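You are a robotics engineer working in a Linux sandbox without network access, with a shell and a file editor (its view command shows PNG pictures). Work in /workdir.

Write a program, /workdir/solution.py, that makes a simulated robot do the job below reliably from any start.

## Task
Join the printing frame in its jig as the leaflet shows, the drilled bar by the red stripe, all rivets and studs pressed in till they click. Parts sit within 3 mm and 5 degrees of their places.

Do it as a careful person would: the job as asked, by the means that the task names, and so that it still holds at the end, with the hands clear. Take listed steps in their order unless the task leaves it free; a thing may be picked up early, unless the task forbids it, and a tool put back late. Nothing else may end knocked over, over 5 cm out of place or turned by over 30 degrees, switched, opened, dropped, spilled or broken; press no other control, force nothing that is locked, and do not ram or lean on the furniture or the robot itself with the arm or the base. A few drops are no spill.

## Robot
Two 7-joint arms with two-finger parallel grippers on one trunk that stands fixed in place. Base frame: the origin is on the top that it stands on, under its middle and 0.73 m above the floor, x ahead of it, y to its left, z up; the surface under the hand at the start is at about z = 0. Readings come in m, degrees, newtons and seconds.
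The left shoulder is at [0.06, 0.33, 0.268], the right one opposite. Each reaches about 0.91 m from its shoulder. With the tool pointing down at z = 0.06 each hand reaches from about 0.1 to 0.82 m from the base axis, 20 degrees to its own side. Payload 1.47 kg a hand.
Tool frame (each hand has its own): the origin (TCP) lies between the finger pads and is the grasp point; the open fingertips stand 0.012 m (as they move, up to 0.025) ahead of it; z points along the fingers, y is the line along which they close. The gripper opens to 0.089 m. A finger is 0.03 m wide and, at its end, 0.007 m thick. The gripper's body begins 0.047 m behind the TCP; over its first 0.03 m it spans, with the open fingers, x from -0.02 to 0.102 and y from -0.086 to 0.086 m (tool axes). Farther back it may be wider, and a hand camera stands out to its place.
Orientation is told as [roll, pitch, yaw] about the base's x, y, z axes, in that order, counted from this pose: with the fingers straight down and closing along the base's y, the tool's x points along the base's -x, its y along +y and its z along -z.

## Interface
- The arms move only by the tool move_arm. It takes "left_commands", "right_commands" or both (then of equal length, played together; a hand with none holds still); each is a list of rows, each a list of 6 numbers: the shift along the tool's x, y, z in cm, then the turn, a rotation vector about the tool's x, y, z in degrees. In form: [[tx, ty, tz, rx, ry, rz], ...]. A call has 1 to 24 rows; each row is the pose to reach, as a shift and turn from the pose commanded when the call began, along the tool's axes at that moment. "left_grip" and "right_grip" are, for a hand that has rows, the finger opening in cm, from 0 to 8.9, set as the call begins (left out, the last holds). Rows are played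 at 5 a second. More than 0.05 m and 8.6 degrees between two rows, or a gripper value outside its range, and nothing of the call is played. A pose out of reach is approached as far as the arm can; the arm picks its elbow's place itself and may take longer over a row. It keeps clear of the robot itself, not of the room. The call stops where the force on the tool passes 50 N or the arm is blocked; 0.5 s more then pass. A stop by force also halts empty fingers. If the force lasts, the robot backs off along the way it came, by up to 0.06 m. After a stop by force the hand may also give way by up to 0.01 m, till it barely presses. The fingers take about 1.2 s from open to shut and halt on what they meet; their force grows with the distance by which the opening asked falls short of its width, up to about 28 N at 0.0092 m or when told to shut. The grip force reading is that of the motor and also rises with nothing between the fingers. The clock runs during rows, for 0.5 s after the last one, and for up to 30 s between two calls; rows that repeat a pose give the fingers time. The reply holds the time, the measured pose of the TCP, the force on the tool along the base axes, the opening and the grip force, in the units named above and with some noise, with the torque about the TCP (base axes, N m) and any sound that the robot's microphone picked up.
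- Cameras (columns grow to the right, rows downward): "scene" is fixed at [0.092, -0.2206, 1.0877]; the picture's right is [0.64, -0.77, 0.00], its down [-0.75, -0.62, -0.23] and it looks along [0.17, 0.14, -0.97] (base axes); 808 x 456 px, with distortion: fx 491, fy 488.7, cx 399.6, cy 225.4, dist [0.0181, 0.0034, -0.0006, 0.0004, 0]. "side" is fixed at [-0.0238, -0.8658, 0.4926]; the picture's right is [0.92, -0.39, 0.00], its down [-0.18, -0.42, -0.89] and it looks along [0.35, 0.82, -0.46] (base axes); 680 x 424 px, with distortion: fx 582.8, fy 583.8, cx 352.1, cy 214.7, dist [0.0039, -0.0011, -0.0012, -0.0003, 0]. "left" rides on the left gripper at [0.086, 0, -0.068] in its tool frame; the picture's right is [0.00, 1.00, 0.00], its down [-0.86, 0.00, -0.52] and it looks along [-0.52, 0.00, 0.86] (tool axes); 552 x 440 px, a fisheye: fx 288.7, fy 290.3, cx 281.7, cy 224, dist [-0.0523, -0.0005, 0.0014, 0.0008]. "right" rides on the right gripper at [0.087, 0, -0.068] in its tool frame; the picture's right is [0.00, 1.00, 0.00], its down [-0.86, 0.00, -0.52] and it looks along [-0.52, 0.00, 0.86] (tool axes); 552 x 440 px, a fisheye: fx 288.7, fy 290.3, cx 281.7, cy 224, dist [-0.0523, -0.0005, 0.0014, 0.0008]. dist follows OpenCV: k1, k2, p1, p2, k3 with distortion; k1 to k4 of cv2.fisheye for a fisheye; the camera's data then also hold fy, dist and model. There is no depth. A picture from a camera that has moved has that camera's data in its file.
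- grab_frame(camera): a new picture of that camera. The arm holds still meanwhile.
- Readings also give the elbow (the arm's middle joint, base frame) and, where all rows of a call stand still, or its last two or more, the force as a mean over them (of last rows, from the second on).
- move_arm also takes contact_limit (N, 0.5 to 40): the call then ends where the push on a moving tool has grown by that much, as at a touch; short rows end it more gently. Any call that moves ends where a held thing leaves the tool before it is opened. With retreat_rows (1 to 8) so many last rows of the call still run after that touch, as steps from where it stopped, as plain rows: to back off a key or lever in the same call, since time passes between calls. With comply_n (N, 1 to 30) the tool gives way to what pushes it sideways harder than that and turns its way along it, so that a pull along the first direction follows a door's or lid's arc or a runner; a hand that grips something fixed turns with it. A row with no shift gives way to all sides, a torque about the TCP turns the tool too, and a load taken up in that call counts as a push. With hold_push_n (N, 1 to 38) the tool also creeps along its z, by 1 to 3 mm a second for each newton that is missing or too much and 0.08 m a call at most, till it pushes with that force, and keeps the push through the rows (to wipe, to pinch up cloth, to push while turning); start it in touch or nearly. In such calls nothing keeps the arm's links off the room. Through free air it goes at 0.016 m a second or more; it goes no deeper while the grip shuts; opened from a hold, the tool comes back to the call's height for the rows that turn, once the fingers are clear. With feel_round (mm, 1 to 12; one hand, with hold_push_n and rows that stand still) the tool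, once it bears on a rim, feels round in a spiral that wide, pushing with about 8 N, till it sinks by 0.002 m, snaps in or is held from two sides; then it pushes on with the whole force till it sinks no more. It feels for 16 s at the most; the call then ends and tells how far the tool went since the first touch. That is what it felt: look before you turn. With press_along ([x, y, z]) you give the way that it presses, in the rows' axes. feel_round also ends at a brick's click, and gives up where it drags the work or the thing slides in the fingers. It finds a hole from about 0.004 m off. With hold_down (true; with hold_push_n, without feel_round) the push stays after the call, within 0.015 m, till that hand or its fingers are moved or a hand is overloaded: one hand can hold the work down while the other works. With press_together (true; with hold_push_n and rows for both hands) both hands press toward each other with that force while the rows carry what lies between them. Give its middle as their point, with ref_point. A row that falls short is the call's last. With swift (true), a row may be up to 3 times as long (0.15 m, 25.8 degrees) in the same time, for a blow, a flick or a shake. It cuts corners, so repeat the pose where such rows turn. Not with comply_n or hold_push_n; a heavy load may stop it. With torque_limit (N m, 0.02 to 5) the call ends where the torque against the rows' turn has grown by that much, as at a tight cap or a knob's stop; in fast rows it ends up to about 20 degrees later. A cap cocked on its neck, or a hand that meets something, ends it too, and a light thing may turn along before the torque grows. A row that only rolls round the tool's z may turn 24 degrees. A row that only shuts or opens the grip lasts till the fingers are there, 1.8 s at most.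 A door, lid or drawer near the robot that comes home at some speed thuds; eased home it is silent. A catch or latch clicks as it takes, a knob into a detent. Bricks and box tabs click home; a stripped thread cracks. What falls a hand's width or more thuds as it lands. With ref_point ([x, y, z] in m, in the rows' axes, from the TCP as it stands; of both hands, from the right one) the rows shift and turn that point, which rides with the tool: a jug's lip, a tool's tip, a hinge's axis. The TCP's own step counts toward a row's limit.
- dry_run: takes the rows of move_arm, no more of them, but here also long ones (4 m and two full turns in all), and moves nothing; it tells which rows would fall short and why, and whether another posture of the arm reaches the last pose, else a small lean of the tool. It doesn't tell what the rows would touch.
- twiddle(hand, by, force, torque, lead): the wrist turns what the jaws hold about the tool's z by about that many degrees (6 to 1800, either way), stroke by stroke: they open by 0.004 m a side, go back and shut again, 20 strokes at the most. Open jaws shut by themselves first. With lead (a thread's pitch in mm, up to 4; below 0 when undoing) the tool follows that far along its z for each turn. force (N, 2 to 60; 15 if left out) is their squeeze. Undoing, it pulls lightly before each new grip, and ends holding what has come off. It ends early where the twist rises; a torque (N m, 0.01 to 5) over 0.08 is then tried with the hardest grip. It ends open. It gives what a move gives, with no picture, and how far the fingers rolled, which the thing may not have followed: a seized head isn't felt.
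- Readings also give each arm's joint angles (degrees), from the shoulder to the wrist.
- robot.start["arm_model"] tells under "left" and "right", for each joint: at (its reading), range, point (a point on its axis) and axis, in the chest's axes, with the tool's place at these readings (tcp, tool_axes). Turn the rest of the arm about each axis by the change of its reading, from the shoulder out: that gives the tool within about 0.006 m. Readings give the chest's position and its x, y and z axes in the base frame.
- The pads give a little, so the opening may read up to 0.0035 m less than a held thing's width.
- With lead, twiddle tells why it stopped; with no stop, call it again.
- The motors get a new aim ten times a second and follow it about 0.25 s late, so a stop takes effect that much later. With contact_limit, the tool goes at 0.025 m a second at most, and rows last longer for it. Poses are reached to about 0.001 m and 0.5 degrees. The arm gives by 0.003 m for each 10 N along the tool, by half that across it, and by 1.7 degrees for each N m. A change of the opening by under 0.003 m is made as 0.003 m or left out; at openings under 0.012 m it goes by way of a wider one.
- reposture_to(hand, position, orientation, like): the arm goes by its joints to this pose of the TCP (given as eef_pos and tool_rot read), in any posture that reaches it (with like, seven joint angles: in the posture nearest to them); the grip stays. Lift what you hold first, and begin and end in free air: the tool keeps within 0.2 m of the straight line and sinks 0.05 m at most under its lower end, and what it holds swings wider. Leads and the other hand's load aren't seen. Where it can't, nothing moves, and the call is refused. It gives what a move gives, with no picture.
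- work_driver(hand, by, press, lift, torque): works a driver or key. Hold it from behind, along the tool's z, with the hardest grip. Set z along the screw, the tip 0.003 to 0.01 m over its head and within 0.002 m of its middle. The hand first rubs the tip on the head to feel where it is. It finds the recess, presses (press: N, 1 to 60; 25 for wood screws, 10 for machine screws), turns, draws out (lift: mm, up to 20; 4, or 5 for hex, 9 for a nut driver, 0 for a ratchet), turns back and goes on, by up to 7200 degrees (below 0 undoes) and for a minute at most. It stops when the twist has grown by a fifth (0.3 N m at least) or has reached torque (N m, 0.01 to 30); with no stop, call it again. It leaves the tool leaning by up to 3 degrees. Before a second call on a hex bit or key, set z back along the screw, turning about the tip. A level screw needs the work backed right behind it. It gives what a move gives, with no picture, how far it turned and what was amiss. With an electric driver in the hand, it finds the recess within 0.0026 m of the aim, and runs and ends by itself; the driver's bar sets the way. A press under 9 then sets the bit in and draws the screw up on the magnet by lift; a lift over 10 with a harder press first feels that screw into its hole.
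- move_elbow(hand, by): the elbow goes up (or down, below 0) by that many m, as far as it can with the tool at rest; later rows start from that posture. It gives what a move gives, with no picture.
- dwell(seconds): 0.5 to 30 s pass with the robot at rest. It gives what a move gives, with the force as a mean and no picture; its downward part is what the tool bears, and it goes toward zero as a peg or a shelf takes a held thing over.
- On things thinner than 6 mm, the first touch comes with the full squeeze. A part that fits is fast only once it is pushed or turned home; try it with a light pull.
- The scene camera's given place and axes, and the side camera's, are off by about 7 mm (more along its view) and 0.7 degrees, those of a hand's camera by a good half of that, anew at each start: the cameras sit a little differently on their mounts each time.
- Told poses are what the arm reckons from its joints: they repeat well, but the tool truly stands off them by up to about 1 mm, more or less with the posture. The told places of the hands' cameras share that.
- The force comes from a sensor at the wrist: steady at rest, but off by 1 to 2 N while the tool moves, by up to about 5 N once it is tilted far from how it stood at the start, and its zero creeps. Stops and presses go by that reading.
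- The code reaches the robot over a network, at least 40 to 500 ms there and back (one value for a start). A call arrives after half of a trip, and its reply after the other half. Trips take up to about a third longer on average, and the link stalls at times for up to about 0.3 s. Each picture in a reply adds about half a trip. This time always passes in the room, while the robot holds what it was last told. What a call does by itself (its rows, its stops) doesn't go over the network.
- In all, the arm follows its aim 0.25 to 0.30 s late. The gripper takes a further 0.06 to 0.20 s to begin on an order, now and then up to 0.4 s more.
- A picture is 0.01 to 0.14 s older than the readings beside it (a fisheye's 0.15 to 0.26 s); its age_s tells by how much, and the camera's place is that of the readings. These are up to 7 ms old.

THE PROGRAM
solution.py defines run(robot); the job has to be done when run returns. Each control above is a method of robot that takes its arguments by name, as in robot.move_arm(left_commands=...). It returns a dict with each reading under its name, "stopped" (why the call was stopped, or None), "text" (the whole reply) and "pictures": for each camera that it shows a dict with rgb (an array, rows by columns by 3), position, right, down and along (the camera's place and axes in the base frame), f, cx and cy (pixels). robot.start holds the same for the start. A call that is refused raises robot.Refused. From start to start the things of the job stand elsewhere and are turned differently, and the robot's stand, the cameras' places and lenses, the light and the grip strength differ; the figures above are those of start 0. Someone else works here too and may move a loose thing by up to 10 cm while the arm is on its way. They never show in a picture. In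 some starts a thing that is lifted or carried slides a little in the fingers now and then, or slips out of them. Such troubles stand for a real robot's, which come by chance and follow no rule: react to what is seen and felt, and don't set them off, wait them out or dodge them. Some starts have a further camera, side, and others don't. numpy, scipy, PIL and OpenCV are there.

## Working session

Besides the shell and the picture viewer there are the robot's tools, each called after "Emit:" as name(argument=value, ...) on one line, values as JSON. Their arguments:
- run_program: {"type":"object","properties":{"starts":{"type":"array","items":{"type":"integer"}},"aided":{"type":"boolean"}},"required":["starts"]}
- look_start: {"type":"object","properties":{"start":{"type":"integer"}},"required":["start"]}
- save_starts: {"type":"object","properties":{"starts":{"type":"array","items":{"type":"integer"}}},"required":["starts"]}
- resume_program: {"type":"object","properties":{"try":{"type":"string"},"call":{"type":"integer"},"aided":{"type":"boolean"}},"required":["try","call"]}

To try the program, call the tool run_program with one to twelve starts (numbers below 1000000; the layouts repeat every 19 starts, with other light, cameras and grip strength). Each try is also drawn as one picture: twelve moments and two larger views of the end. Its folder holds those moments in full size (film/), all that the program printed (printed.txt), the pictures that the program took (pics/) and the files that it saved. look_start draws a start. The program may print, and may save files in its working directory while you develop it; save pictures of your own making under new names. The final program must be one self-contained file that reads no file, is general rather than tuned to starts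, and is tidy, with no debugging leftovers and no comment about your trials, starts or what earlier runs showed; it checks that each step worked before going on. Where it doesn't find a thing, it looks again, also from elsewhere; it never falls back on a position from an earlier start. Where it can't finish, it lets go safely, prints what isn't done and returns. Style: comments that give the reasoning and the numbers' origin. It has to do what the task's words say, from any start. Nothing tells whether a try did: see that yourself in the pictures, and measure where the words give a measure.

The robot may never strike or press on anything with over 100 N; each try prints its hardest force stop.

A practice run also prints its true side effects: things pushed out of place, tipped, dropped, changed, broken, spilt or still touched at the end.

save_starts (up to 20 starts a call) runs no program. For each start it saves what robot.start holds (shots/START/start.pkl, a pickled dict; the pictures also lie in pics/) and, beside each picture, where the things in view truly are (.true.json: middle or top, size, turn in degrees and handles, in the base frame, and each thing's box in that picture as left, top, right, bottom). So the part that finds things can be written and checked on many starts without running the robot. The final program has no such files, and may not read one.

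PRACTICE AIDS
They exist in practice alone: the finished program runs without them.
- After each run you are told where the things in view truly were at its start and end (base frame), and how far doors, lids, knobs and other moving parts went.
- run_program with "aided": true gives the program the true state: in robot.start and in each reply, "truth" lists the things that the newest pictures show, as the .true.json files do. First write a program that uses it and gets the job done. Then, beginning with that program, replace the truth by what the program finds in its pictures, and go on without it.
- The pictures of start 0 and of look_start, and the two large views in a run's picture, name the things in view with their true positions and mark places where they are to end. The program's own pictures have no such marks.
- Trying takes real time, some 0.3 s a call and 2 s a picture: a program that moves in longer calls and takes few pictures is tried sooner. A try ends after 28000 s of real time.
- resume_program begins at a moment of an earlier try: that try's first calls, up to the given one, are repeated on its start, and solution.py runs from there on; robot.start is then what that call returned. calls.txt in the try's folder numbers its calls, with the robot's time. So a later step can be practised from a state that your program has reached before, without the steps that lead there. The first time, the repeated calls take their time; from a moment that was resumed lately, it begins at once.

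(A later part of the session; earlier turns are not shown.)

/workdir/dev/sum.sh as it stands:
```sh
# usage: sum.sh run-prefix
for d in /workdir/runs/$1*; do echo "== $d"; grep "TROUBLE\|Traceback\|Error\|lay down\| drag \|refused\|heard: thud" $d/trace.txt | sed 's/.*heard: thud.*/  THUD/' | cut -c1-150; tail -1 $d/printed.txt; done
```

Emit:
run_program(starts=[1,2,4,5,8,9,12,13,14,15,17,18])

```text
start 1: the program ran to its end; ended at 804 s after 470 calls; force stops 0; side effects: none; picture: runs/011_start1/film.png
truly, at the start (base frame, m): frame jig middle [0.358, -0.061, 0.015], turned -90.0 degrees; short bar middle [0.319, 0.35, 0.021], turned 2.0 degrees; drilled long bar middle [0.297, 0.265, 0.021], turned 178.0 degrees; short bar middle [0.31, 0.211, 0.021], turned 6.0 degrees; plain long bar middle [0.316, 0.153, 0.021], turned 6.0 degrees; black push rivet middle [0.289, -0.249, 0.007], turned 169.0 degrees; black push rivet middle [0.356, -0.479, 0.016], turned 104.0 degrees; black push rivet middle [0.351, -0.25, 0.007], turned 177.0 degrees; black push rivet middle [0.405, -0.467, 0.028], turned -120.0 degrees; red register stud middle [0.491, -0.447, 0.036], turned -120.0 degrees; red register stud middle [0.461, -0.499, 0.036], turned -120.0 degrees; rivet board middle [0.419, -0.441, 0.017], turned -120.0 degrees; frame leaflet middle [0.635, -0.005, 0.133], turned -89.0 degrees; timber board middle [0.31, 0.24, 0.009], turned -84.0 degrees
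truly, at the end (base frame, m): frame jig middle [0.358, -0.061, 0.015], turned -90.0 degrees; short bar middle [0.359, 0.057, 0.024], turned 180.0 degrees; drilled long bar middle [0.45, -0.06, 0.024], turned -90.0 degrees; short bar middle [0.359, -0.177, 0.024], turned 180.0 degrees; plain long bar middle [0.267, -0.06, 0.024], turned 90.0 degrees; black push rivet middle [0.45, 0.057, 0.031], turned -106.0 degrees; black push rivet middle [0.267, -0.177, 0.031], turned 16.0 degrees; black push rivet middle [0.267, 0.057, 0.031], turned -28.0 degrees; black push rivet middle [0.45, -0.177, 0.031], turned -71.0 degrees; red register stud middle [0.45, -0.01, 0.039], turned -92.0 degrees; red register stud middle [0.45, -0.11, 0.039], turned -114.0 degrees; rivet board middle [0.419, -0.441, 0.017], turned -120.0 degrees; timber board middle [0.31, 0.24, 0.009], turned -84.0 degrees
second short bar: the short bar has slipped out of the fingers
The frame is joined.

start 2: the program ran to its end; ended at 814 s after 451 calls; force stops 0; side effects: none; picture: runs/011_start2/film.png
truly, at the start (base frame, m): frame jig middle [0.358, -0.061, 0.015], turned -90.0 degrees; short bar middle [0.344, 0.359, 0.018], turned 16.0 degrees; drilled long bar middle [0.304, 0.257, 0.021], turned 2.0 degrees; short bar middle [0.306, 0.199, 0.021], turned 2.0 degrees; plain long bar middle [0.308, 0.141, 0.021], turned 2.0 degrees; black push rivet middle [0.309, -0.253, 0.007], turned 25.0 degrees; black push rivet middle [0.357, -0.472, 0.016], turned -34.0 degrees; black push rivet middle [0.372, -0.239, 0.007], turned -50.0 degrees; black push rivet middle [0.404, -0.455, 0.028], turned -120.0 degrees; red register stud middle [0.49, -0.435, 0.036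], turned -120.0 degrees; red register stud middle [0.46, -0.487, 0.036], turned -120.0 degrees; frame leaflet middle [0.63, -0.075, 0.133], turned -99.0 degrees; rivet board middle [0.418, -0.429, 0.017], turned -120.0 degrees; timber board middle [0.308, 0.228, 0.009], turned -88.0 degrees
truly, at the end (base frame, m): frame jig middle [0.358, -0.061, 0.015], turned -90.0 degrees; short bar middle [0.359, -0.178, 0.024], turned -180.0 degrees; drilled long bar middle [0.451, -0.06, 0.024], turned 90.0 degrees; short bar middle [0.359, 0.057, 0.024], turned 0.0 degrees; plain long bar middle [0.267, -0.06, 0.024], turned 90.0 degrees; black push rivet middle [0.267, 0.057, 0.031], turned -135.0 degrees; black push rivet middle [0.267, -0.177, 0.031], turned -45.0 degrees; black push rivet middle [0.451, 0.057, 0.031], turned 110.0 degrees; black push rivet middle [0.451, -0.177, 0.031], turned 172.0 degrees; red register stud middle [0.451, -0.01, 0.039], turned -150.0 degrees; red register stud middle [0.451, -0.11, 0.039], turned -72.0 degrees; rivet board middle [0.418, -0.429, 0.017], turned -120.0 degrees; timber board middle [0.308, 0.228, 0.009], turned -88.0 degrees
The frame is joined.

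start 4: the program ran to its end; ended at 907 s after 471 calls; force stops 0; side effects: none; picture: runs/011_start4/film.png
truly, at the start (base frame, m): frame jig middle [0.358, -0.061, 0.015], turned -90.0 degrees; short bar middle [0.371, 0.353, 0.021], turned -24.0 degrees; drilled long bar middle [0.347, 0.3, 0.021], turned -24.0 degrees; short bar middle [0.324, 0.247, 0.021], turned -24.0 degrees; plain long bar middle [0.301, 0.194, 0.021], turned -24.0 degrees; black push rivet middle [0.296, -0.376, 0.028], turned -70.0 degrees; black push rivet middle [0.376, -0.537, 0.007], turned 50.0 degrees; black push rivet middle [0.311, -0.272, 0.007], turned -76.0 degrees; black push rivet middle [0.366, -0.449, 0.016], turned -167.0 degrees; red register stud middle [0.418, -0.332, 0.036], turned -70.0 degrees; red register stud middle [0.438, -0.388, 0.036], turned -70.0 degrees; frame leaflet middle [0.628, -0.041, 0.133], turned -90.0 degrees; rivet board middle [0.367, -0.382, 0.017], turned -70.0 degrees; timber board middle [0.338, 0.272, 0.009], turned -114.0 degrees
truly, at the end (base frame, m): frame jig middle [0.358, -0.061, 0.015], turned -90.0 degrees; short bar middle [0.359, -0.178, 0.024], turned 180.0 degrees; drilled long bar middle [0.451, -0.06, 0.024], turned 90.0 degrees; short bar middle [0.359, 0.057, 0.024], turned 180.0 degrees; plain long bar middle [0.267, -0.06, 0.024], turned 90.0 degrees; black push rivet middle [0.451, -0.177, 0.031], turned 60.0 degrees; black push rivet middle [0.45, 0.057, 0.031], turned -41.0 degrees; black push rivet middle [0.267, 0.057, 0.031], turned -98.0 degrees; black push rivet middle [0.267, -0.177, 0.031], turned -18.0 degrees; red register stud middle [0.451, -0.01, 0.039], turned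 38.0 degrees; red register stud middle [0.451, -0.11, 0.039], turned -143.0 degrees; rivet board middle [0.367, -0.382, 0.017], turned -70.0 degrees; timber board middle [0.338, 0.272, 0.009], turned -114.0 degrees
fourth rivet: a rivet isn't where it was
fourth rivet: the fourth rivet doesn't seem to stand in its hole
fourth rivet: the fourth rivet doesn't click in
The frame is joined.

start 5: the program ran to its end; ended at 1093 s after 512 calls; force stops 0; side effects: none; picture: runs/011_start5/film.png
truly, at the start (base frame, m): frame jig middle [0.308, -0.011, 0.015], turned -90.0 degrees; short bar middle [0.311, 0.416, 0.019], turned 36.0 degrees; drilled long bar middle [0.282, 0.313, 0.021], turned 5.0 degrees; short bar middle [0.287, 0.255, 0.021], turned 5.0 degrees; plain long bar middle [0.292, 0.197, 0.021], turned 5.0 degrees; black push rivet middle [0.256, -0.246, 0.028], turned -84.0 degrees; black push rivet middle [0.266, -0.409, 0.007], turned 123.0 degrees; black push rivet middle [0.298, -0.168, 0.013], turned 119.0 degrees; black push rivet middle [0.302, -0.328, 0.016], turned 141.0 degrees; red register stud middle [0.385, -0.233, 0.036], turned -84.0 degrees; red register stud middle [0.391, -0.292, 0.036], turned -84.0 degrees; rivet board middle [0.323, -0.269, 0.017], turned -84.0 degrees; frame leaflet middle [0.585, -0.051, 0.133], turned -90.0 degrees; timber board middle [0.287, 0.284, 0.009], turned -85.0 degrees
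truly, at the end (base frame, m): frame jig middle [0.308, -0.011, 0.015], turned -90.0 degrees; short bar middle [0.311, 0.416, 0.019], turned 36.0 degrees; drilled long bar middle [0.401, -0.011, 0.024], turned 90.0 degrees; short bar middle [0.287, 0.255, 0.021], turned 5.0 degrees; plain long bar middle [0.295, -0.009, 0.025], turned -89.0 degrees; black push rivet middle [0.256, -0.246, 0.028], turned -84.0 degrees; black push rivet middle [0.266, -0.409, 0.007], turned 123.0 degrees; black push rivet middle [0.298, -0.169, 0.013], turned 120.0 degrees; black push rivet middle [0.302, -0.328, 0.016], turned 141.0 degrees; red register stud middle [0.385, -0.233, 0.036], turned -84.0 degrees; red register stud middle [0.391, -0.292, 0.036], turned -84.0 degrees; rivet board middle [0.323, -0.269, 0.017], turned -84.0 degrees; timber board middle [0.287, 0.284, 0.009], turned -85.0 degrees
plain long bar: the plain bar has slipped out of the fingers
plain long bar: the plain bar has slipped out of the fingers
plain long bar: the plain bar has slipped out of the fingers
Not done: plain long bar, first short bar, second short bar, first rivet, second rivet, third rivet, fourth rivet, first stud, second stud

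start 8: the program ran to its end; ended at 1028 s after 538 calls; force stops 0; side effects: none; picture: runs/011_start8/film.png
truly, at the start (base frame, m): frame jig middle [0.358, -0.061, 0.015], turned -90.0 degrees; short bar middle [0.326, 0.361, 0.021], turned -1.0 degrees; drilled long bar middle [0.325, 0.303, 0.021], turned -1.0 degrees; short bar middle [0.325, 0.245, 0.021], turned -1.0 degrees; plain long bar middle [0.324, 0.187, 0.021], turned -1.0 degrees; black push rivet middle [0.293, -0.331, 0.028], turned -90.0 degrees; black push rivet middle [0.331, -0.454, 0.007], turned -101.0 degrees; black push rivet middle [0.349, -0.268, 0.007], turned -178.0 degrees; black push rivet middle [0.376, -0.456, 0.016], turned -73.0 degrees; red register stud middle [0.423, -0.331, 0.036], turned -90.0 degrees; red register stud middle [0.423, -0.391, 0.036], turned -90.0 degrees; rivet board middle [0.358, -0.361, 0.017], turned -90.0 degrees; frame leaflet middle [0.615, -0.081, 0.133], turned -96.0 degrees
truly, at the end (base frame, m): frame jig middle [0.358, -0.061, 0.015], turned -90.0 degrees; short bar middle [0.359, 0.057, 0.024], turned 180.0 degrees; drilled long bar middle [0.451, -0.061, 0.024], turned 90.0 degrees; short bar middle [0.359, -0.178, 0.024], turned 180.0 degrees; plain long bar middle [0.267, -0.06, 0.024], turned 90.0 degrees; black push rivet middle [0.451, -0.178, 0.031], turned -81.0 degrees; black push rivet middle [0.451, 0.056, 0.031], turned 49.0 degrees; black push rivet middle [0.267, 0.057, 0.031], turned 44.0 degrees; black push rivet middle [0.267, -0.177, 0.031], turned 75.0 degrees; red register stud middle [0.451, -0.011, 0.039], turned -158.0 degrees; red register stud middle [0.451, -0.111, 0.039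], turned -159.0 degrees; rivet board middle [0.358, -0.361, 0.017], turned -90.0 degrees; timber board middle [0.328, 0.274, 0.009], turned -91.0 degrees
plain long bar: the plain bar has slipped out of the fingers
The frame is joined.

start 9: the program ran to its end; ended at 850 s after 474 calls; force stops 0; side effects: none; picture: runs/011_start9/film.png
truly, at the start (base frame, m): frame jig middle [0.338, -0.009, 0.015], turned -173.0 degrees; short bar middle [0.289, 0.399, 0.021], turned 10.0 degrees; drilled long bar middle [0.299, 0.342, 0.021], turned 10.0 degrees; short bar middle [0.309, 0.285, 0.021], turned 10.0 degrees; plain long bar middle [0.32, 0.228, 0.021], turned 10.0 degrees; black push rivet middle [0.285, -0.167, 0.016], turned 155.0 degrees; black push rivet middle [0.301, -0.33, 0.012], turned -105.0 degrees; black push rivet middle [0.345, -0.227, 0.028], turned -89.0 degrees; black push rivet middle [0.397, -0.364, 0.007], turned 134.0 degrees; red register stud middle [0.41, -0.225, 0.036], turned -89.0 degrees; red register stud middle [0.411, -0.285, 0.036], turned -89.0 degrees; rivet board middle [0.346, -0.257, 0.017], turned -89.0 degrees; frame leaflet middle [0.637, 0.031, 0.133], turned -96.0 degrees; timber board middle [0.307, 0.314, 0.009], turned -80.0 degrees
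truly, at the end (base frame, m): frame jig middle [0.338, -0.009, 0.015], turned -173.0 degrees; short bar middle [0.455, 0.006, 0.024], turned 97.0 degrees; drilled long bar middle [0.35, -0.1, 0.024], turned 7.0 degrees; short bar middle [0.222, -0.023, 0.024], turned -83.0 degrees; plain long bar middle [0.327, 0.083, 0.024], turned 7.0 degrees; black push rivet middle [0.466, -0.086, 0.031], turned -122.0 degrees; black push rivet middle [0.211, 0.068, 0.031], turned 23.0 degrees; black push rivet middle [0.234, -0.115, 0.031], turned -81.0 degrees; black push rivet middle [0.443, 0.098, 0.031], turned -69.0 degrees; red register stud middle [0.4, -0.094, 0.039], turned -163.0 degrees; red register stud middle [0.301, -0.107, 0.039], turned -124.0 degrees; timber board middle [0.307, 0.314, 0.009], turned -80.0 degrees; rivet board middle [0.346, -0.257, 0.017], turned -89.0 degrees
The frame is joined.

start 12: the program ran to its end; ended at 1061 s after 547 calls; force stops 0; side effects: none; picture: runs/011_start12/film.png
truly, at the start (base frame, m): frame jig middle [0.308, -0.011, 0.015], turned -90.0 degrees; short bar middle [0.257, 0.434, 0.013], turned 180.0 degrees; drilled long bar middle [0.289, 0.311, 0.021], turned -2.0 degrees; short bar middle [0.287, 0.253, 0.021], turned -2.0 degrees; plain long bar middle [0.285, 0.195, 0.021], turned -2.0 degrees; black push rivet middle [0.259, -0.222, 0.007], turned -166.0 degrees; black push rivet middle [0.257, -0.406, 0.007], turned -115.0 degrees; black push rivet middle [0.361, -0.225, 0.007], turned 43.0 degrees; black push rivet middle [0.351, -0.383, 0.016], turned 179.0 degrees; red register stud middle [0.397, -0.295, 0.036], turned -94.0 degrees; red register stud middle [0.394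, -0.354, 0.036], turned -94.0 degrees; frame leaflet middle [0.594, -0.005, 0.133], turned -96.0 degrees; rivet board middle [0.331, -0.32, 0.017], turned -94.0 degrees
truly, at the end (base frame, m): frame jig middle [0.308, -0.011, 0.015], turned -90.0 degrees; short bar middle [0.296, 0.004, 0.025], turned 90.0 degrees; drilled long bar middle [0.4, -0.011, 0.024], turned 90.0 degrees; short bar middle [0.308, -0.128, 0.024], turned -180.0 degrees; plain long bar middle [0.215, -0.01, 0.024], turned 90.0 degrees; black push rivet middle [0.259, -0.222, 0.007], turned -166.0 degrees; black push rivet middle [0.257, -0.406, 0.007], turned -115.0 degrees; black push rivet middle [0.361, -0.225, 0.007], turned 43.0 degrees; black push rivet middle [0.351, -0.383, 0.016], turned 179.0 degrees; red register stud middle [0.397, -0.295, 0.036], turned -94.0 degrees; red register stud middle [0.394, -0.354, 0.036], turned -94.0 degrees; rivet board middle [0.331, -0.32, 0.017], turned -94.0 degrees; timber board middle [0.291, 0.282, 0.009], turned -92.0 degrees
Not done: second short bar, first rivet, second rivet, third rivet, fourth rivet, first stud, second stud

start 13: the program ran to its end; ended at 865 s after 500 calls; force stops 0; side effects: none; picture: runs/011_start13/film.png
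truly, at the start (base frame, m): frame jig middle [0.308, -0.011, 0.015], turned -90.0 degrees; short bar middle [0.283, 0.398, 0.021], turned 9.0 degrees; drilled long bar middle [0.292, 0.341, 0.021], turned 9.0 degrees; short bar middle [0.301, 0.284, 0.021], turned 9.0 degrees; plain long bar middle [0.31, 0.226, 0.021], turned 9.0 degrees; black push rivet middle [0.255, -0.197, 0.007], turned -94.0 degrees; black push rivet middle [0.272, -0.342, 0.028], turned -119.0 degrees; black push rivet middle [0.298, -0.191, 0.007], turned 80.0 degrees; black push rivet middle [0.329, -0.374, 0.028], turned -119.0 degrees; red register stud middle [0.415, -0.354, 0.036], turned -119.0 degrees; red register stud middle [0.385, -0.406, 0.036], turned -119.0 degrees; frame leaflet middle [0.591, 0.03, 0.133], turned -84.0 degrees; rivet board middle [0.343, -0.348, 0.017], turned -119.0 degrees; timber board middle [0.299, 0.313, 0.009], turned -81.0 degrees
truly, at the end (base frame, m): frame jig middle [0.308, -0.011, 0.015], turned -90.0 degrees; short bar middle [0.309, 0.107, 0.024], turned 0.0 degrees; drilled long bar middle [0.401, -0.011, 0.024], turned 90.0 degrees; short bar middle [0.309, -0.127, 0.024], turned 0.0 degrees; plain long bar middle [0.217, -0.01, 0.024], turned 90.0 degrees; black push rivet middle [0.217, -0.127, 0.031], turned 19.0 degrees; black push rivet middle [0.217, 0.107, 0.031], turned -129.0 degrees; black push rivet middle [0.401, 0.106, 0.031], turned -76.0 degrees; black push rivet middle [0.401, -0.128, 0.031], turned 29.0 degrees; red register stud middle [0.401, 0.039, 0.039], turned -31.0 degrees; red register stud middle [0.401, -0.061, 0.039], turned -38.0 degrees; rivet board middle [0.343, -0.348, 0.017], turned -119.0 degrees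; timber board middle [0.299, 0.313, 0.009], turned -81.0 degrees
The frame is joined.

start 14: the program ran to its end; ended at 1564 s after 875 calls; force stops 0; side effects: none; picture: runs/011_start14/film.png
truly, at the start (base frame, m): frame jig middle [0.318, -0.082, 0.015], turned 92.0 degrees; short bar middle [0.352, 0.303, 0.021], turned -4.0 degrees; drilled long bar middle [0.348, 0.245, 0.021], turned -4.0 degrees; short bar middle [0.345, 0.187, 0.021], turned -4.0 degrees; plain long bar middle [0.341, 0.13, 0.021], turned -4.0 degrees; black push rivet middle [0.333, -0.309, 0.028], turned -89.0 degrees; black push rivet middle [0.324, -0.414, 0.011], turned -87.0 degrees; black push rivet middle [0.378, -0.245, 0.007], turned -135.0 degrees; black push rivet middle [0.343, -0.478, 0.007], turned -92.0 degrees; red register stud middle [0.463, -0.307, 0.036], turned -89.0 degrees; red register stud middle [0.464, -0.367, 0.036], turned -89.0 degrees; frame leaflet middle [0.646, -0.033, 0.133], turned -96.0 degrees; rivet board middle [0.399, -0.338, 0.017], turned -89.0 degrees; timber board middle [0.349, 0.216, 0.009], turned -94.0 degrees
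truly, at the end (base frame, m): frame jig middle [0.318, -0.082, 0.015], turned 92.0 degrees; short bar middle [0.322, -0.199, 0.024], turned -178.0 degrees; drilled long bar middle [0.226, -0.084, 0.024], turned -88.0 degrees; short bar middle [0.314, 0.036, 0.024], turned -178.0 degrees; plain long bar middle [0.41, -0.078, 0.024], turned 92.0 degrees; black push rivet middle [0.222, 0.033, 0.031], turned -56.0 degrees; black push rivet middle [0.414, -0.195, 0.031], turned 63.0 degrees; black push rivet middle [0.377, -0.247, 0.007], turned -143.0 degrees; black push rivet middle [0.343, -0.478, 0.007], turned -92.0 degrees; red register stud middle [0.463, -0.307, 0.036], turned -89.0 degrees; red register stud middle [0.464, -0.367, 0.036], turned -89.0 degrees; rivet board middle [0.399, -0.338, 0.017], turned -89.0 degrees; timber board middle [0.349, 0.216, 0.009], turned -94.0 degrees
first short bar: the first short bar doesn't go down into its place
first short bar: the first short bar doesn't go down into its place
second rivet: a rivet isn't where it was
third rivet: a rivet isn't where it was
third rivet: a rivet isn't where it was
third rivet: a rivet isn't where it was
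third rivet: a rivet isn't where it was
third rivet: a rivet isn't where it was
third rivet: a rivet isn't where it was
third rivet: a rivet isn't where it was
third rivet: a rivet isn't where it was
third rivet: a rivet isn't where it was
third rivet: a rivet isn't where it was
third rivet: a rivet isn't where it was
third rivet: a rivet isn't where it was
third rivet: a rivet isn't where it was
third rivet: a rivet isn't where it was
third rivet: a rivet isn't where it was
Not done: third rivet, fourth rivet, first stud, second stud

start 15: the program ran to its end; ended at 975 s after 485 calls; force stops 0; side effects: none; picture: runs/011_start15/film.png
truly, at the start (base frame, m): frame jig middle [0.281, -0.032, 0.015], turned -108.0 degrees; short bar middle [0.241, 0.417, 0.02], turned 161.0 degrees; drilled long bar middle [0.305, 0.322, 0.021], turned -1.0 degrees; short bar middle [0.338, 0.263, 0.021], turned -2.0 degrees; plain long bar middle [0.302, 0.206, 0.021], turned -1.0 degrees; black push rivet middle [0.305, -0.297, 0.012], turned 84.0 degrees; black push rivet middle [0.316, -0.402, 0.028], turned -81.0 degrees; black push rivet middle [0.389, -0.294, 0.016], turned -17.0 degrees; black push rivet middle [0.358, -0.434, 0.015], turned -51.0 degrees; red register stud middle [0.435, -0.322, 0.036], turned -81.0 degrees; red register stud middle [0.444, -0.382, 0.036], turned -81.0 degrees; frame leaflet middle [0.579, 0.023, 0.133], turned -92.0 degrees; rivet board middle [0.375, -0.362, 0.017], turned -81.0 degrees; timber board middle [0.307, 0.293, 0.009], turned -91.0 degrees
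truly, at the end (base frame, m): frame jig middle [0.281, -0.032, 0.015], turned -108.0 degrees; short bar middle [0.318, 0.079, 0.024], turned 162.0 degrees; drilled long bar middle [0.369, -0.06, 0.024], turned 72.0 degrees; short bar middle [0.246, -0.143, 0.024], turned 162.0 degrees; plain long bar middle [0.195, -0.004, 0.024], turned 72.0 degrees; black push rivet middle [0.405, 0.052, 0.031], turned 163.0 degrees; black push rivet middle [0.333, -0.171, 0.031], turned -90.0 degrees; black push rivet middle [0.159, -0.115, 0.031], turned 36.0 degrees; black push rivet middle [0.231, 0.108, 0.031], turned -35.0 degrees; red register stud middle [0.384, -0.012, 0.039], turned 173.0 degrees; red register stud middle [0.354, -0.107, 0.039], turned -92.0 degrees; rivet board middle [0.375, -0.363, 0.017], turned -81.0 degrees; timber board middle [0.307, 0.293, 0.009], turned -91.0 degrees
The frame is joined.

start 17: the program ran to its end; ended at 900 s after 508 calls; force stops 0; side effects: none; picture: runs/011_start17/film.png
truly, at the start (base frame, m): frame jig middle [0.308, -0.011, 0.015], turned -90.0 degrees; short bar middle [0.277, 0.418, 0.021], turned -4.0 degrees; drilled long bar middle [0.288, 0.337, 0.021], turned -13.0 degrees; short bar middle [0.275, 0.281, 0.021], turned -13.0 degrees; plain long bar middle [0.263, 0.224, 0.021], turned -13.0 degrees; black push rivet middle [0.313, -0.314, 0.028], turned -118.0 degrees; black push rivet middle [0.26, -0.405, 0.011], turned -124.0 degrees; black push rivet middle [0.272, -0.208, 0.007], turned 72.0 degrees; black push rivet middle [0.354, -0.436, 0.016], turned 175.0 degrees; red register stud middle [0.428, -0.375, 0.036], turned -118.0 degrees; red register stud middle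 [0.4, -0.428, 0.036], turned -118.0 degrees; frame leaflet middle [0.59, 0.021, 0.133], turned -84.0 degrees; rivet board middle [0.357, -0.371, 0.017], turned -118.0 degrees
truly, at the end (base frame, m): frame jig middle [0.308, -0.011, 0.015], turned -90.0 degrees; short bar middle [0.309, 0.107, 0.024], turned 0.0 degrees; drilled long bar middle [0.401, -0.011, 0.024], turned 90.0 degrees; short bar middle [0.309, -0.128, 0.024], turned 0.0 degrees; plain long bar middle [0.217, -0.01, 0.024], turned 90.0 degrees; black push rivet middle [0.401, -0.128, 0.031], turned -87.0 degrees; black push rivet middle [0.401, 0.106, 0.031], turned -74.0 degrees; black push rivet middle [0.217, 0.107, 0.031], turned -27.0 degrees; black push rivet middle [0.217, -0.127, 0.031], turned -14.0 degrees; red register stud middle [0.401, 0.039, 0.039], turned 133.0 degrees; red register stud middle [0.401, -0.061, 0.039], turned -87.0 degrees; rivet board middle [0.357, -0.371, 0.017], turned -118.0 degrees; timber board middle [0.285, 0.308, 0.009], turned -103.0 degrees
The frame is joined.

start 18: the program ran to its end; ended at 964 s after 545 calls; force stops 0; side effects: none; picture: runs/011_start18/film.png
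truly, at the start (base frame, m): frame jig middle [0.308, -0.011, 0.015], turned -90.0 degrees; short bar middle [0.315, 0.413, 0.019], turned -150.0 degrees; drilled long bar middle [0.291, 0.311, 0.021], turned 5.0 degrees; short bar middle [0.296, 0.254, 0.021], turned 5.0 degrees; plain long bar middle [0.302, 0.196, 0.021], turned 5.0 degrees; black push rivet middle [0.258, -0.199, 0.007], turned -44.0 degrees; black push rivet middle [0.233, -0.381, 0.016], turned 138.0 degrees; black push rivet middle [0.286, -0.203, 0.007], turned -134.0 degrees; black push rivet middle [0.279, -0.386, 0.016], turned -39.0 degrees; red register stud middle [0.354, -0.294, 0.036], turned -92.0 degrees; red register stud middle [0.352, -0.354, 0.036], turned -92.0 degrees; frame leaflet middle [0.588, 0.029, 0.133], turned -82.0 degrees; rivet board middle [0.288, -0.322, 0.017], turned -92.0 degrees; timber board middle [0.297, 0.283, 0.009], turned -85.0 degrees
truly, at the end (base frame, m): frame jig middle [0.308, -0.011, 0.015], turned -90.0 degrees; short bar middle [0.309, 0.106, 0.024], turned 180.0 degrees; drilled long bar middle [0.401, -0.012, 0.024], turned 90.0 degrees; short bar middle [0.309, -0.128, 0.024], turned 180.0 degrees; plain long bar middle [0.217, -0.01, 0.024], turned 90.0 degrees; black push rivet middle [0.217, 0.107, 0.031], turned -16.0 degrees; black push rivet middle [0.217, -0.127, 0.031], turned -35.0 degrees; black push rivet middle [0.401, -0.129, 0.031], turned 105.0 degrees; black push rivet middle [0.401, 0.105, 0.031], turned -110.0 degrees; red register stud middle [0.401, 0.038, 0.039], turned 101.0 degrees; red register stud middle [0.401, -0.062, 0.039], turned -139.0 degrees; rivet board middle [0.288, -0.322, 0.017], turned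 -92.0 degrees; timber board middle [0.297, 0.283, 0.009], turned -85.0 degrees
first rivet: a move of the right arm is refused: it found no way there; nothing moved
second stud: the second stud doesn't find its hole
The frame is joined.
```

```bash
cd /workdir; sh dev/sum.sh 011 | awk '!s[$0]++' | cut -c1-140 | head -120
```

```text
== /workdir/runs/011_start1
  # 126 TROUBLE the short bar has slipped out of the fingers
  # 334 lay down [250.0, -540.0, 7.7] [-0.98  0.   -0.21] fall 0.0 tool [ 0.01  0.02 -1.  ]
The frame is joined.
== /workdir/runs/011_start12
  # 128 lay down [308.2, 4.0, 29.5] [-0.82  0.    0.57] fall 0.0 tool [-0.57  0.   -0.82]
  # 155 lay down [308.2, 4.0, 29.5] [-0.82  0.    0.57] fall 0.0 tool [-0.57  0.   -0.82]
  # 182 lay down [308.2, 4.0, 29.5] [-0.82  0.    0.57] fall 0.0 tool [-0.57  0.   -0.82]
  # 209 lay down [308.2, 4.0, 29.5] [-0.82  0.    0.57] fall 0.0 tool [-0.57  0.   -0.82]
  # 236 lay down [308.2, 4.0, 29.5] [-0.82  0.    0.57] fall 0.0 tool [-0.57  0.   -0.82]
  # 265 lay down [308.2, 4.0, 29.5] [-0.82  0.    0.57] fall 0.0 tool [-0.57  0.   -0.82]
  # 292 lay down [308.2, 4.0, 29.5] [-0.82  0.    0.57] fall 0.0 tool [-0.57  0.   -0.82]
  # 321 lay down [308.2, 4.0, 29.5] [-0.82  0.    0.57] fall 0.0 tool [-0.57  0.   -0.82]
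  # 348 lay down [308.2, 4.0, 29.5] [-0.82  0.    0.57] fall 0.0 tool [-0.57  0.   -0.82]
  # 375 lay down [308.2, 4.0, 29.5] [-0.82  0.    0.57] fall 0.0 tool [-0.57  0.   -0.82]
  # 402 lay down [308.2, 4.0, 29.5] [-0.82  0.    0.57] fall 0.0 tool [-0.57  0.   -0.82]
  # 429 lay down [308.2, 4.0, 29.5] [-0.82  0.    0.57] fall 0.0 tool [-0.57  0.   -0.82]
  # 456 lay down [308.2, 4.0, 29.5] [-0.82  0.    0.57] fall 0.0 tool [-0.57  0.   -0.82]
  # 485 lay down [308.2, 4.0, 29.5] [-0.82  0.    0.57] fall 0.0 tool [-0.57  0.   -0.82]
  # 512 lay down [308.2, 4.0, 29.5] [-0.82  0.    0.57] fall 0.0 tool [-0.57  0.   -0.82]
  # 539 lay down [308.2, 4.0, 29.5] [-0.82  0.    0.57] fall 0.0 tool [-0.57  0.   -0.82]
Not done: second short bar, first rivet, second rivet, third rivet, fourth rivet, first stud, second stud
== /workdir/runs/011_start13
  # 295 lay down [430.0, -240.0, 7.6] [ 0.49  0.85 -0.21] fall 0.0 tool [ 0.03  0.05 -1.  ]
  [refused reposture_to: it found no way there; nothing moved]
  # 393 drag [394.4, -393.3, 75.1] [-15. -26.   0.] [0.71 0.71 0.  ]
== /workdir/runs/011_start14
  # 141 TROUBLE the first short bar doesn't go down into its place
  # 178 TROUBLE the first short bar doesn't go down into its place
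  # 188 lay down [318.0, -81.7, 24.0] [ 0. -0. -1.] fall 0.0 tool [ 0.   -0.01 -1.  ]
  # 340 TROUBLE a rivet isn't where it was
  # 380 lay down [460.0, -510.0, 9.2] [ 0.5   0.87 -0.  ] fall 1.3 tool [-0.07 -0.15 -0.99]
  # 438 TROUBLE a rivet isn't where it was
  # 468 TROUBLE a rivet isn't where it was
  # 498 TROUBLE a rivet isn't where it was
  # 528 TROUBLE a rivet isn't where it was
  # 558 TROUBLE a rivet isn't where it was
  # 588 TROUBLE a rivet isn't where it was
  # 618 TROUBLE a rivet isn't where it was
  # 648 TROUBLE a rivet isn't where it was
  # 678 drag [378.3, -235.7, 41.1] [-29.  -8.   0.] [ 1. -0.  0.]
  # 694 TROUBLE a rivet isn't where it was
  # 724 TROUBLE a rivet isn't where it was
  # 754 TROUBLE a rivet isn't where it was
  # 784 TROUBLE a rivet isn't where it was
  # 814 TROUBLE a rivet isn't where it was
  # 844 TROUBLE a rivet isn't where it was
  # 874 TROUBLE a rivet isn't where it was
Not done: third rivet, fourth rivet, first stud, second stud
== /workdir/runs/011_start15
  # 227 lay down [370.0, -540.0, 10.6] [ 0.98 -0.   -0.21] fall 2.9 tool [-0.21 -0.02 -0.98]
  # 340 lay down [490.0, -510.0, 8.0] [ 0.49  0.85 -0.21] fall 0.4 tool [ 0.03  0.02 -1.  ]
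== /workdir/runs/011_start17
  # 305 lay down [250.0, -540.0, 7.7] [-0.49  0.85 -0.21] fall 0.0 tool [-0.03  0.05 -1.  ]
  # 372 lay down [280.0, -510.0, 7.6] [-0.98  0.   -0.21] fall 0.0 tool [-0.01  0.02 -1.  ]
== /workdir/runs/011_start18
  # 184 TROUBLE a move of the right arm is refused: it found no way there; nothing moved
  # 278 lay down [280.0, -510.0, 7.7] [ 0.98  0.   -0.21] fall 0.0 tool [-0.1   0.02 -0.99]
  # 348 lay down [250.0, -510.0, 7.9] [ 0.49 -0.85 -0.21] fall 0.2 tool [-0.04  0.1  -0.99]
  # 488 TROUBLE the second stud doesn't find its hole
== /workdir/runs/011_start2
  # 309 lay down [280.0, -540.0, 10.8] [ 0.49 -0.85 -0.21] fall 3.1 tool [-0.04  0.11 -0.99]
== /workdir/runs/011_start4
  # 295 TROUBLE a rivet isn't where it was
  # 348 TROUBLE the fourth rivet doesn't seem to stand in its hole
  # 367 TROUBLE the fourth rivet doesn't click in
== /workdir/runs/011_start5
  # 93 TROUBLE the plain bar has slipped out of the fingers
  # 123 lay down [308.3, -11.0, 29.5] [-0.82  0.    0.57] fall 0.0 tool [-0.57  0.   -0.82]
  # 151 lay down [308.3, -11.0, 29.5] [-0.82  0.    0.57] fall 0.0 tool [-0.57  0.   -0.82]
  # 178 TROUBLE the plain bar has slipped out of the fingers
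  # 208 lay down [308.3, -11.5, 29.5] [-0.82  0.    0.57] fall 0.0 tool [-0.57  0.   -0.82]
  # 235 lay down [308.3, -11.5, 29.5] [-0.82  0.    0.57] fall 0.0 tool [-0.57  0.   -0.82]
  # 264 lay down [308.3, -11.5, 29.5] [-0.82  0.    0.57] fall 0.0 tool [-0.57  0.   -0.82]
  # 291 lay down [308.3, -11.5, 29.5] [-0.82  0.    0.57] fall 0.0 tool [-0.57  0.   -0.82]
  # 318 lay down [308.3, -11.5, 29.5] [-0.82  0.    0.57] fall 0.0 tool [-0.57  0.   -0.82]
  # 347 lay down [308.3, -11.5, 29.5] [-0.82  0.    0.57] fall 0.0 tool [-0.57  0.   -0.82]
  # 374 lay down [308.3, -11.5, 29.5] [-0.82  0.    0.57] fall 0.0 tool [-0.57  0.   -0.82]
  # 401 lay down [308.3, -11.5, 29.5] [-0.82  0.    0.57] fall 0.0 tool [-0.57  0.   -0.82]
  # 430 lay down [308.3, -11.5, 29.5] [-0.82  0.    0.57] fall 0.0 tool [-0.57  0.   -0.82]
  # 457 lay down [308.3, -11.5, 29.5] [-0.82  0.    0.57] fall 0.0 tool [-0.57  0.   -0.82]
  # 484 lay down [308.3, -11.5, 29.5] [-0.82  0.    0.57] fall 0.0 tool [-0.57  0.   -0.82]
  # 511 TROUBLE the plain bar has slipped out of the fingers
Not done: plain long bar, first short bar, second short bar, first rivet, second rivet, third rivet, fourth rivet, first stud, second stud
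== /workdir/runs/011_start8
  # 266 lay down [430.0, -540.0, 7.7] [ 0.49  0.85 -0.21] fall 0.0 tool [ 0.15  0.27 -0.95]
  # 332 lay down [310.0, -540.0, 7.8] [-0.98  0.   -0.21] fall 0.1 tool [ 0.01  0.02 -1.  ]
  # 400 lay down [370.0, -540.0, 18.0] [ 0.82 -0.    0.57] fall 6.5 tool [-0.82 -0.   -0.57]
== /workdir/runs/011_start9
  # 267 lay down [310.0, -450.0, 18.6] [ 0.82 -0.    0.57] fall 7.1 tool [-0.82 -0.   -0.57]
  # 338 lay down [370.0, -420.0, 7.6] [-0.49 -0.85 -0.21] fall 0.0 tool [-0.03 -0.05 -1.  ]
```

```bash
cd /workdir && sed -n '/===== plain long bar 1/,/===== plain long bar 7/p' runs/011_start5/trace.txt | grep -v "dwel\|picture\| repo .*dq=[0-9]*  ]$\|built\| jig " | sed 's/ q=\[[^]]*\]//; s/ err=.*//' | cut -c1-220 | head -90
```

```text
  # 71 ===== plain long bar 1 t=152
  # 83   bar [292.3, 196.4, 19.3, -0.5, 0.2, 4.9] d4.7 d-0.2 d-1.9 d0.2 p7.2 p0.8 p0.5 p1.3 s1.2 s-0.0 s-1.1 s0.2 0.77 0.92
  # 83   bar [287.0, 254.5, 19.4, -0.6, 0.2, 4.9] d-2.5 d-0.8 d-3.1 d-1.1 p-0.0 p-0.3 p-0.6 p-0.7 s7.4 s0.6 s-0.6 s1.2 0.69 0.93
  # 83   bar [292.3, 196.4, 19.3, -0.5, 0.2, 4.9] d4.7 d0.6 d-0.7 d0.8 p7.2 p0.9 p0.5 p1.1 s1.3 s0.8 s2.0 s1.8 0.45 0.92
  # 83   bar [310.7, 416.9, 17.6, -6.5, 2.3, 36.5] d-3.2 d-2.3 d-2.6 d-2.4 p-1.0 p-1.0 p-0.3 p-0.9 s7.3 s0.4 s0.1 s-0.1 0.43 0.9
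  # 83 survey [0.32 0.28 0.02] [('plain bar', [292.3, 196.4, 19.3, -0.5, 0.2, 4.9]), ('short bar', [287.0, 254.5, 19.4, -0.6, 0.2, 4.9]), ('short bar', [310.7, 416.9, 17.6, -6.5, 2.3, 36.5])]
  # 83 take plain bar [-38.0, -0.0, 21.0] [-0.  0.  1.] opening 44.0 tool [-0. -0. -1.]
  [84 move l t=186/250 p=[340.3, 313.8, 247.0] r=[0.0, -0.1, -120.0] F=[0.0, -0.5, 0.0] w=43.5/0 {'left_grip': 4.4} ]
  # 87 below [0.8 0.7 1.3] [0.3, 0.1, -0.0] support 0.92
  [88 move l t=192/254 p=[331.1, 200.0, 68.4] r=[0.1, -0.4, -175.1] F=[-0.1, -0.6, 0.0] w=43.5/0 {'contact_limit': 8} ]
  [89 move l t=196/257 p=[331.0, 200.1, 40.2] r=[0.1, -0.3, -175.1] F=[0.0, -0.6, -0.3] w=43.5/0 {'contact_limit': 3} ]
  [90 move l t=198/259 p=[330.6, 200.2, 39.9] r=[0.1, -0.4, -175.1] F=[0.2, -0.4, -0.3] w=25.8/28 {'left_grip': 0} ]
  # 90 width 25.8 of 26.0
  [91 move l t=200/261 p=[331.4, 200.4, 65.3] r=[0.1, -0.3, -175.1] F=[0.0, -0.5, -0.9] w=25.8/28 {'contact_limit': 30} ]
  [92 move l t=201/262 p=[330.3, 200.4, 109.9] r=[0.1, -0.3, -175.1] F=[0.1, -0.2, -0.7] w=25.8/28  ]
  [93 repo l t=203/265 p=[316.9, 158.0, 111.7] r=[-0.3, 0.1, -155.9] F=[0.0, 0.1, 0.0] w=0.0/15 dq=93  stopped (left hand): the held thing left the tool; the commanded pose is now the measured one]
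  # 93 TROUBLE the plain bar has slipped out of the fingers
  # 93 ===== plain long bar 2 t=203
  # 114   bar [279.8, 183.6, 19.9, -89.2, -10.4, 10.6] d-3.8 d-0.9 d-3.1 d4.1 p-1.3 p0.1 p-0.6 p5.1 s-0.4 s3.2 s-1.7 s0.2 0.63 0.84
  # 114   bar [286.7, 255.5, 19.3, 1.2, 0.0, 4.9] d-2.9 d-2.1 d-0.4 d-1.8 p-0.4 p-1.0 p2.1 p-0.7 s7.0 s0.8 s0.6 s0.4 0.56 0.92
  # 114 survey [0.28 0.14 0.02] [('short bar', [310.7, 416.9, 17.6, -6.5, 2.3, 36.5]), ('plain bar', [279.8, 183.6, 19.9, -89.2, -10.4, 10.6]), ('short bar', [286.7, 255.5, 19.3, 1.2, 0.0, 4.9])]
  # 114 take plain bar [0.0, -0.0, 28.0] [0. 1. 0.] opening 44.0 tool [-0. -0. -1.]
  [115 move l t=250/317 p=[252.0, 117.3, 247.3] r=[0.0, -0.1, 41.0] F=[0.2, -0.1, 0.0] w=43.9/0 {'left_grip': 4.4} ]
  # 118 below [1.7 0.3 1.3] [-0.1, 0.5, -0.1] support 0.92
  [119 move l t=259/323 p=[281.0, 183.8, 76.0] r=[0.0, 0.0, -166.7] F=[0.2, -0.4, 0.3] w=43.9/0 {'contact_limit': 8} ]
  [120 move l t=263/326 p=[281.2, 183.8, 47.6] r=[0.0, 0.0, -166.7] F=[-0.1, -0.4, 0.3] w=43.9/0 {'contact_limit': 3} ]
  [121 move l t=265/328 p=[281.2, 183.9, 47.7] r=[0.0, 0.0, -166.6] F=[0.0, -0.4, 0.2] w=24.1/28 {'left_grip': 0} ]
  # 121 width 24.1 of 24.0
  [122 move l t=267/330 p=[281.7, 184.4, 73.5] r=[0.1, 0.0, -166.6] F=[0.2, -0.5, -0.3] w=24.1/28 {'contact_limit': 30} ]
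  [123 move l t=268/331 p=[280.8, 184.4, 118.0] r=[0.0, 0.0, -166.7] F=[-0.1, -0.2, -0.9] w=24.1/27  ]
  # 123 lay down [308.3, -11.0, 29.5] [-0.82  0.    0.57] fall 0.0 tool [-0.57  0.   -0.82]
  [125 move l t=274/338 p=[323.9, -10.4, 72.5] r=[35.0, 0.2, 89.9] F=[-0.4, -0.5, 0.6] w=24.1/28 {'contact_limit': 8} ]
  [126 move l t=280/344 p=[324.4, -10.9, 50.7] r=[35.0, 0.0, 89.9] F=[-0.4, -0.9, 2.0] w=24.1/28 {'contact_limit': 3} stopped in row 23 (left hand): touch]
  # 126 at -1.6089821163968108
  [127 move l t=281/346 p=[324.3, -10.8, 50.6] r=[35.0, 0.0, 89.9] F=[-0.4, -0.8, 1.4] w=27.9/0 {'left_grip': 2.81} ]
  [128 move l t=284/349 p=[335.4, -10.5, 67.2] r=[35.0, 0.0, 89.9] F=[-0.3, -0.7, 1.2] w=27.9/0 {'contact_limit': 10} ]
  [129 move l t=285/350 p=[335.2, -10.9, 116.5] r=[34.9, 0.0, 89.9] F=[-0.5, -0.4, 1.3] w=27.9/0  ]
  # 129 ===== plain long bar 3 t=285
  # 142   bar [297.9, -9.8, 24.4, 69.2, 69.1, 69.1] d-3.7 d5.2 d-3.6 d-0.6 p-1.2 p6.3 p-1.1 p0.5 s-1.3 s0.6 s-1.8 s3.5 0.77 0.85
  # 142 survey [ 0.31 -0.01  0.02] [('short bar', [310.7, 416.9, 17.6, -6.5, 2.3, 36.5]), ('short bar', [286.7, 255.5, 19.3, 1.2, 0.0, 4.9]), ('plain bar', [297.9, -9.8, 24.4, 69.2, 69.1, 69.1])]
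  # 142 take plain bar [0.0, -0.0, 28.0] [ 0. -1. -0.] opening 44.0 tool [-0. -0. -1.]
  [143 move r t=317/385 p=[272.3, -25.3, 246.8] r=[-0.2, 0.1, 21.9] F=[-0.7, 0.7, -0.3] w=43.9/0 {'right_grip': 4.4} ]
  # 146 below [0.  0.4 0.3] [-0.3, 0.1, -0.0] support 0.85
  [147 move r t=324/391 p=[297.8, -9.3, 80.8] r=[0.0, -0.1, -90.3] F=[-0.6, 0.8, -0.1] w=43.9/0 {'contact_limit': 8} ]
  [148 move r t=329/394 p=[298.1, -9.4, 52.5] r=[0.0, -0.1, -90.3] F=[-0.5, 0.8, -0.4] w=43.9/0 {'contact_limit': 3} ]
  [149 move r t=331/396 p=[297.9, -9.4, 52.6] r=[0.0, -0.1, -90.3] F=[-1.0, 0.5, 0.9] w=24.1/28 {'right_grip': 0} ]
  # 149 width 24.1 of 24.0
  [150 move r t=332/399 p=[297.6, -9.3, 77.6] r=[0.0, 0.0, -90.3] F=[-0.5, 1.0, -0.7] w=24.1/28 {'contact_limit': 30} ]
  [151 move r t=334/400 p=[297.9, -9.6, 122.7] r=[0.0, -0.1, -90.3] F=[-0.8, 0.9, -1.0] w=24.1/28  ]
  # 151 lay down [308.3, -11.0, 29.5] [-0.82  0.    0.57] fall 0.0 tool [-0.57  0.   -0.82]
  [153 move r t=338/405 p=[324.2, -11.2, 72.4] r=[-35.1, 0.0, -90.2] F=[-0.9, 1.0, -0.9] w=24.1/28 {'contact_limit': 8} ]
  [154 move r t=343/411 p=[324.7, -11.1, 51.8] r=[-35.0, -0.1, -90.2] F=[-1.0, 1.0, -0.2] w=24.1/28 {'contact_limit': 3} stopped in row 23 (right hand): touch]
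  # 154 at -0.799617780649492
  [155 move r t=345/414 p=[324.7, -11.0, 51.8] r=[-35.0, -0.1, -90.2] F=[-0.9, 1.0, -0.4] w=28.6/0 {'right_grip': 2.81} ]
  [156 move r t=348/417 p=[335.6, -11.4, 68.1] r=[-35.0, -0.1, -90.2] F=[-0.9, 0.8, -0.1] w=27.9/0 {'contact_limit': 10} ]
  [157 move r t=349/418 p=[335.4, -11.8, 118.6] r=[-35.0, -0.1, -90.2] F=[-0.9, 0.4, -0.5] w=27.9/0  ]
  # 157 ===== plain long bar 4 t=349
  # 169   bar [297.4, -11.5, 24.5, 69.3, 69.1, 69.1] d-3.5 d5.3 d-3.4 d0.2 p-1.0 p6.0 p-0.9 p1.0 s-1.2 s0.8 s-1.2 s3.7 0.74 0.85
  # 169 survey [ 0.31 -0.01  0.02] [('short bar', [310.7, 416.9, 17.6, -6.5, 2.3, 36.5]), ('short bar', [286.7, 255.5, 19.3, 1.2, 0.0, 4.9]), ('plain bar', [297.4, -11.5, 24.5, 69.3, 69.1, 69.1])]
  # 169 take plain bar [0.0, 0.0, 28.0] [ 0. -1. -0.] opening 44.0 tool [-0. -0. -1.]
  [170 move r t=376/444 p=[307.2, 27.3, 246.6] r=[0.0, -0.2, -87.2] F=[-0.9, 0.9, 0.4] w=43.9/0 {'right_grip': 4.4} ]
  # 173 below [0.2 0.5 0.3] [-0.2, 0.0, -0.0] support 0.85
  [174 move r t=382/448 p=[297.5, -11.5, 79.9] r=[0.1, -0.1, -90.1] F=[-0.1, 0.7, 0.2] w=43.9/0 {'contact_limit': 8} ]
  [175 move r t=387/451 p=[297.8, -11.2, 52.6] r=[0.2, -0.1, -90.1] F=[-0.5, 0.9, -0.1] w=43.9/0 {'contact_limit': 3} ]
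  [176 move r t=388/453 p=[297.6, -11.4, 52.5] r=[0.2, -0.1, -90.1] F=[-0.4, 0.7, 0.0] w=24.1/28 {'right_grip': 0} ]
  # 176 width 24.1 of 24.0
  [177 move r t=390/455 p=[297.5, -10.8, 77.8] r=[0.2, -0.1, -90.1] F=[-0.2, 1.0, -1.0] w=24.1/28 {'contact_limit': 30} ]
  [178 move r t=392/457 p=[297.6, -10.9, 122.5] r=[0.2, -0.1, -90.1] F=[-0.9, 0.7, -0.1] w=0.0/11  stopped in row 2 (right hand): the held thing left the tool; the commanded pose is now the measured one]
  # 178 TROUBLE the plain bar has slipped out of the fingers
  # 178 ===== plain long bar 5 t=392
  # 199   bar [308.7, -11.3, 24.4, 67.7, 70.1, 71.1] d-3.7 d5.2 d-4.0 d-0.3 p-1.2 p6.1 p-1.5 p0.7 s-1.5 s0.6 s-2.0 s3.9 0.73 0.83
  # 199 survey [ 0.3  -0.01  0.02] [('short bar', [310.7, 416.9, 17.6, -6.5, 2.3, 36.5]), ('short bar', [286.7, 255.5, 19.3, 1.2, 0.0, 4.9]), ('plain bar', [308.7, -11.3, 24.4, 67.7, 70.1, 71.1])]
  # 199 take plain bar [0.0, 0.0, 28.0] [ 0. -1. -0.] opening 44.0 tool [ 0. -0. -1.]
  [200 move r t=438/506 p=[260.7, 0.3, 246.6] r=[0.1, 0.0, -16.1] F=[-0.6, 0.7, -0.1] w=43.9/0 {'right_grip': 4.4} ]
  # 203 below [-0.   0.6  0.5] [-0.3, 0.1, -0.0] support 0.87
  [204 move r t=444/511 p=[308.4, -10.9, 80.6] r=[-0.1, -0.1, -88.1] F=[-0.7, 0.9, -0.1] w=43.9/0 {'contact_limit': 8} ]
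  [205 move r t=449/514 p=[308.4, -10.7, 51.9] r=[-0.1, -0.1, -88.1] F=[-0.3, 0.8, -0.1] w=43.9/0 {'contact_limit': 3} ]
  [206 move r t=450/515 p=[308.4, -10.6, 52.2] r=[-0.1, -0.1, -88.1] F=[-0.4, 0.7, 0.0] w=24.1/27 {'right_grip': 0} ]
  # 206 width 24.1 of 24.0
  [207 move r t=452/518 p=[308.6, -10.9, 77.4] r=[-0.1, 0.0, -88.1] F=[-0.5, 1.2, -1.0] w=24.1/28 {'contact_limit': 30} ]
  [208 move r t=454/519 p=[308.5, -11.4, 121.9] r=[-0.2, -0.1, -88.2] F=[-0.9, 0.9, -0.8] w=24.1/28  ]
  # 208 lay down [308.3, -11.5, 29.5] [-0.82  0.    0.57] fall 0.0 tool [-0.57  0.   -0.82]
  [210 move r t=458/524 p=[323.8, -11.5, 72.6] r=[-35.2, 0.1, -90.0] F=[-0.4, 0.8, -0.6] w=24.1/28 {'contact_limit': 8} ]
  [211 move r t=463/529 p=[324.2, -11.2, 51.9] r=[-35.1, -0.1, -90.0] F=[-0.8, 1.0, -0.1] w=24.1/28 {'contact_limit': 3} stopped in row 23 (right hand): touch]
  # 211 at -0.41968335801281786
  [212 move r t=465/531 p=[324.2, -11.2, 51.8] r=[-35.1, -0.1, -90.0] F=[-1.2, 0.8, -0.2] w=27.9/0 {'right_grip': 2.81} ]
  [213 move r t=467/534 p=[335.5, -11.2, 68.1] r=[-35.1, -0.1, -90.0] F=[-0.7, 1.0, 0.1] w=27.9/0 {'contact_limit': 10} ]
  [214 move r t=469/534 p=[335.7, -11.9, 118.0] r=[-35.1, -0.1, -90.0] F=[-0.8, 0.9, -0.3] w=27.9/0  ]
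  # 214 ===== plain long bar 6 t=469
  # 226   bar [296.9, -12.0, 24.4, 69.3, 69.5, 69.1] d-4.2 d5.4 d-4.5 d-0.1 p-1.7 p6.2 p-2.0 p0.6 s-0.7 s2.3 s-1.8 s2.1 0.8 0.85
```

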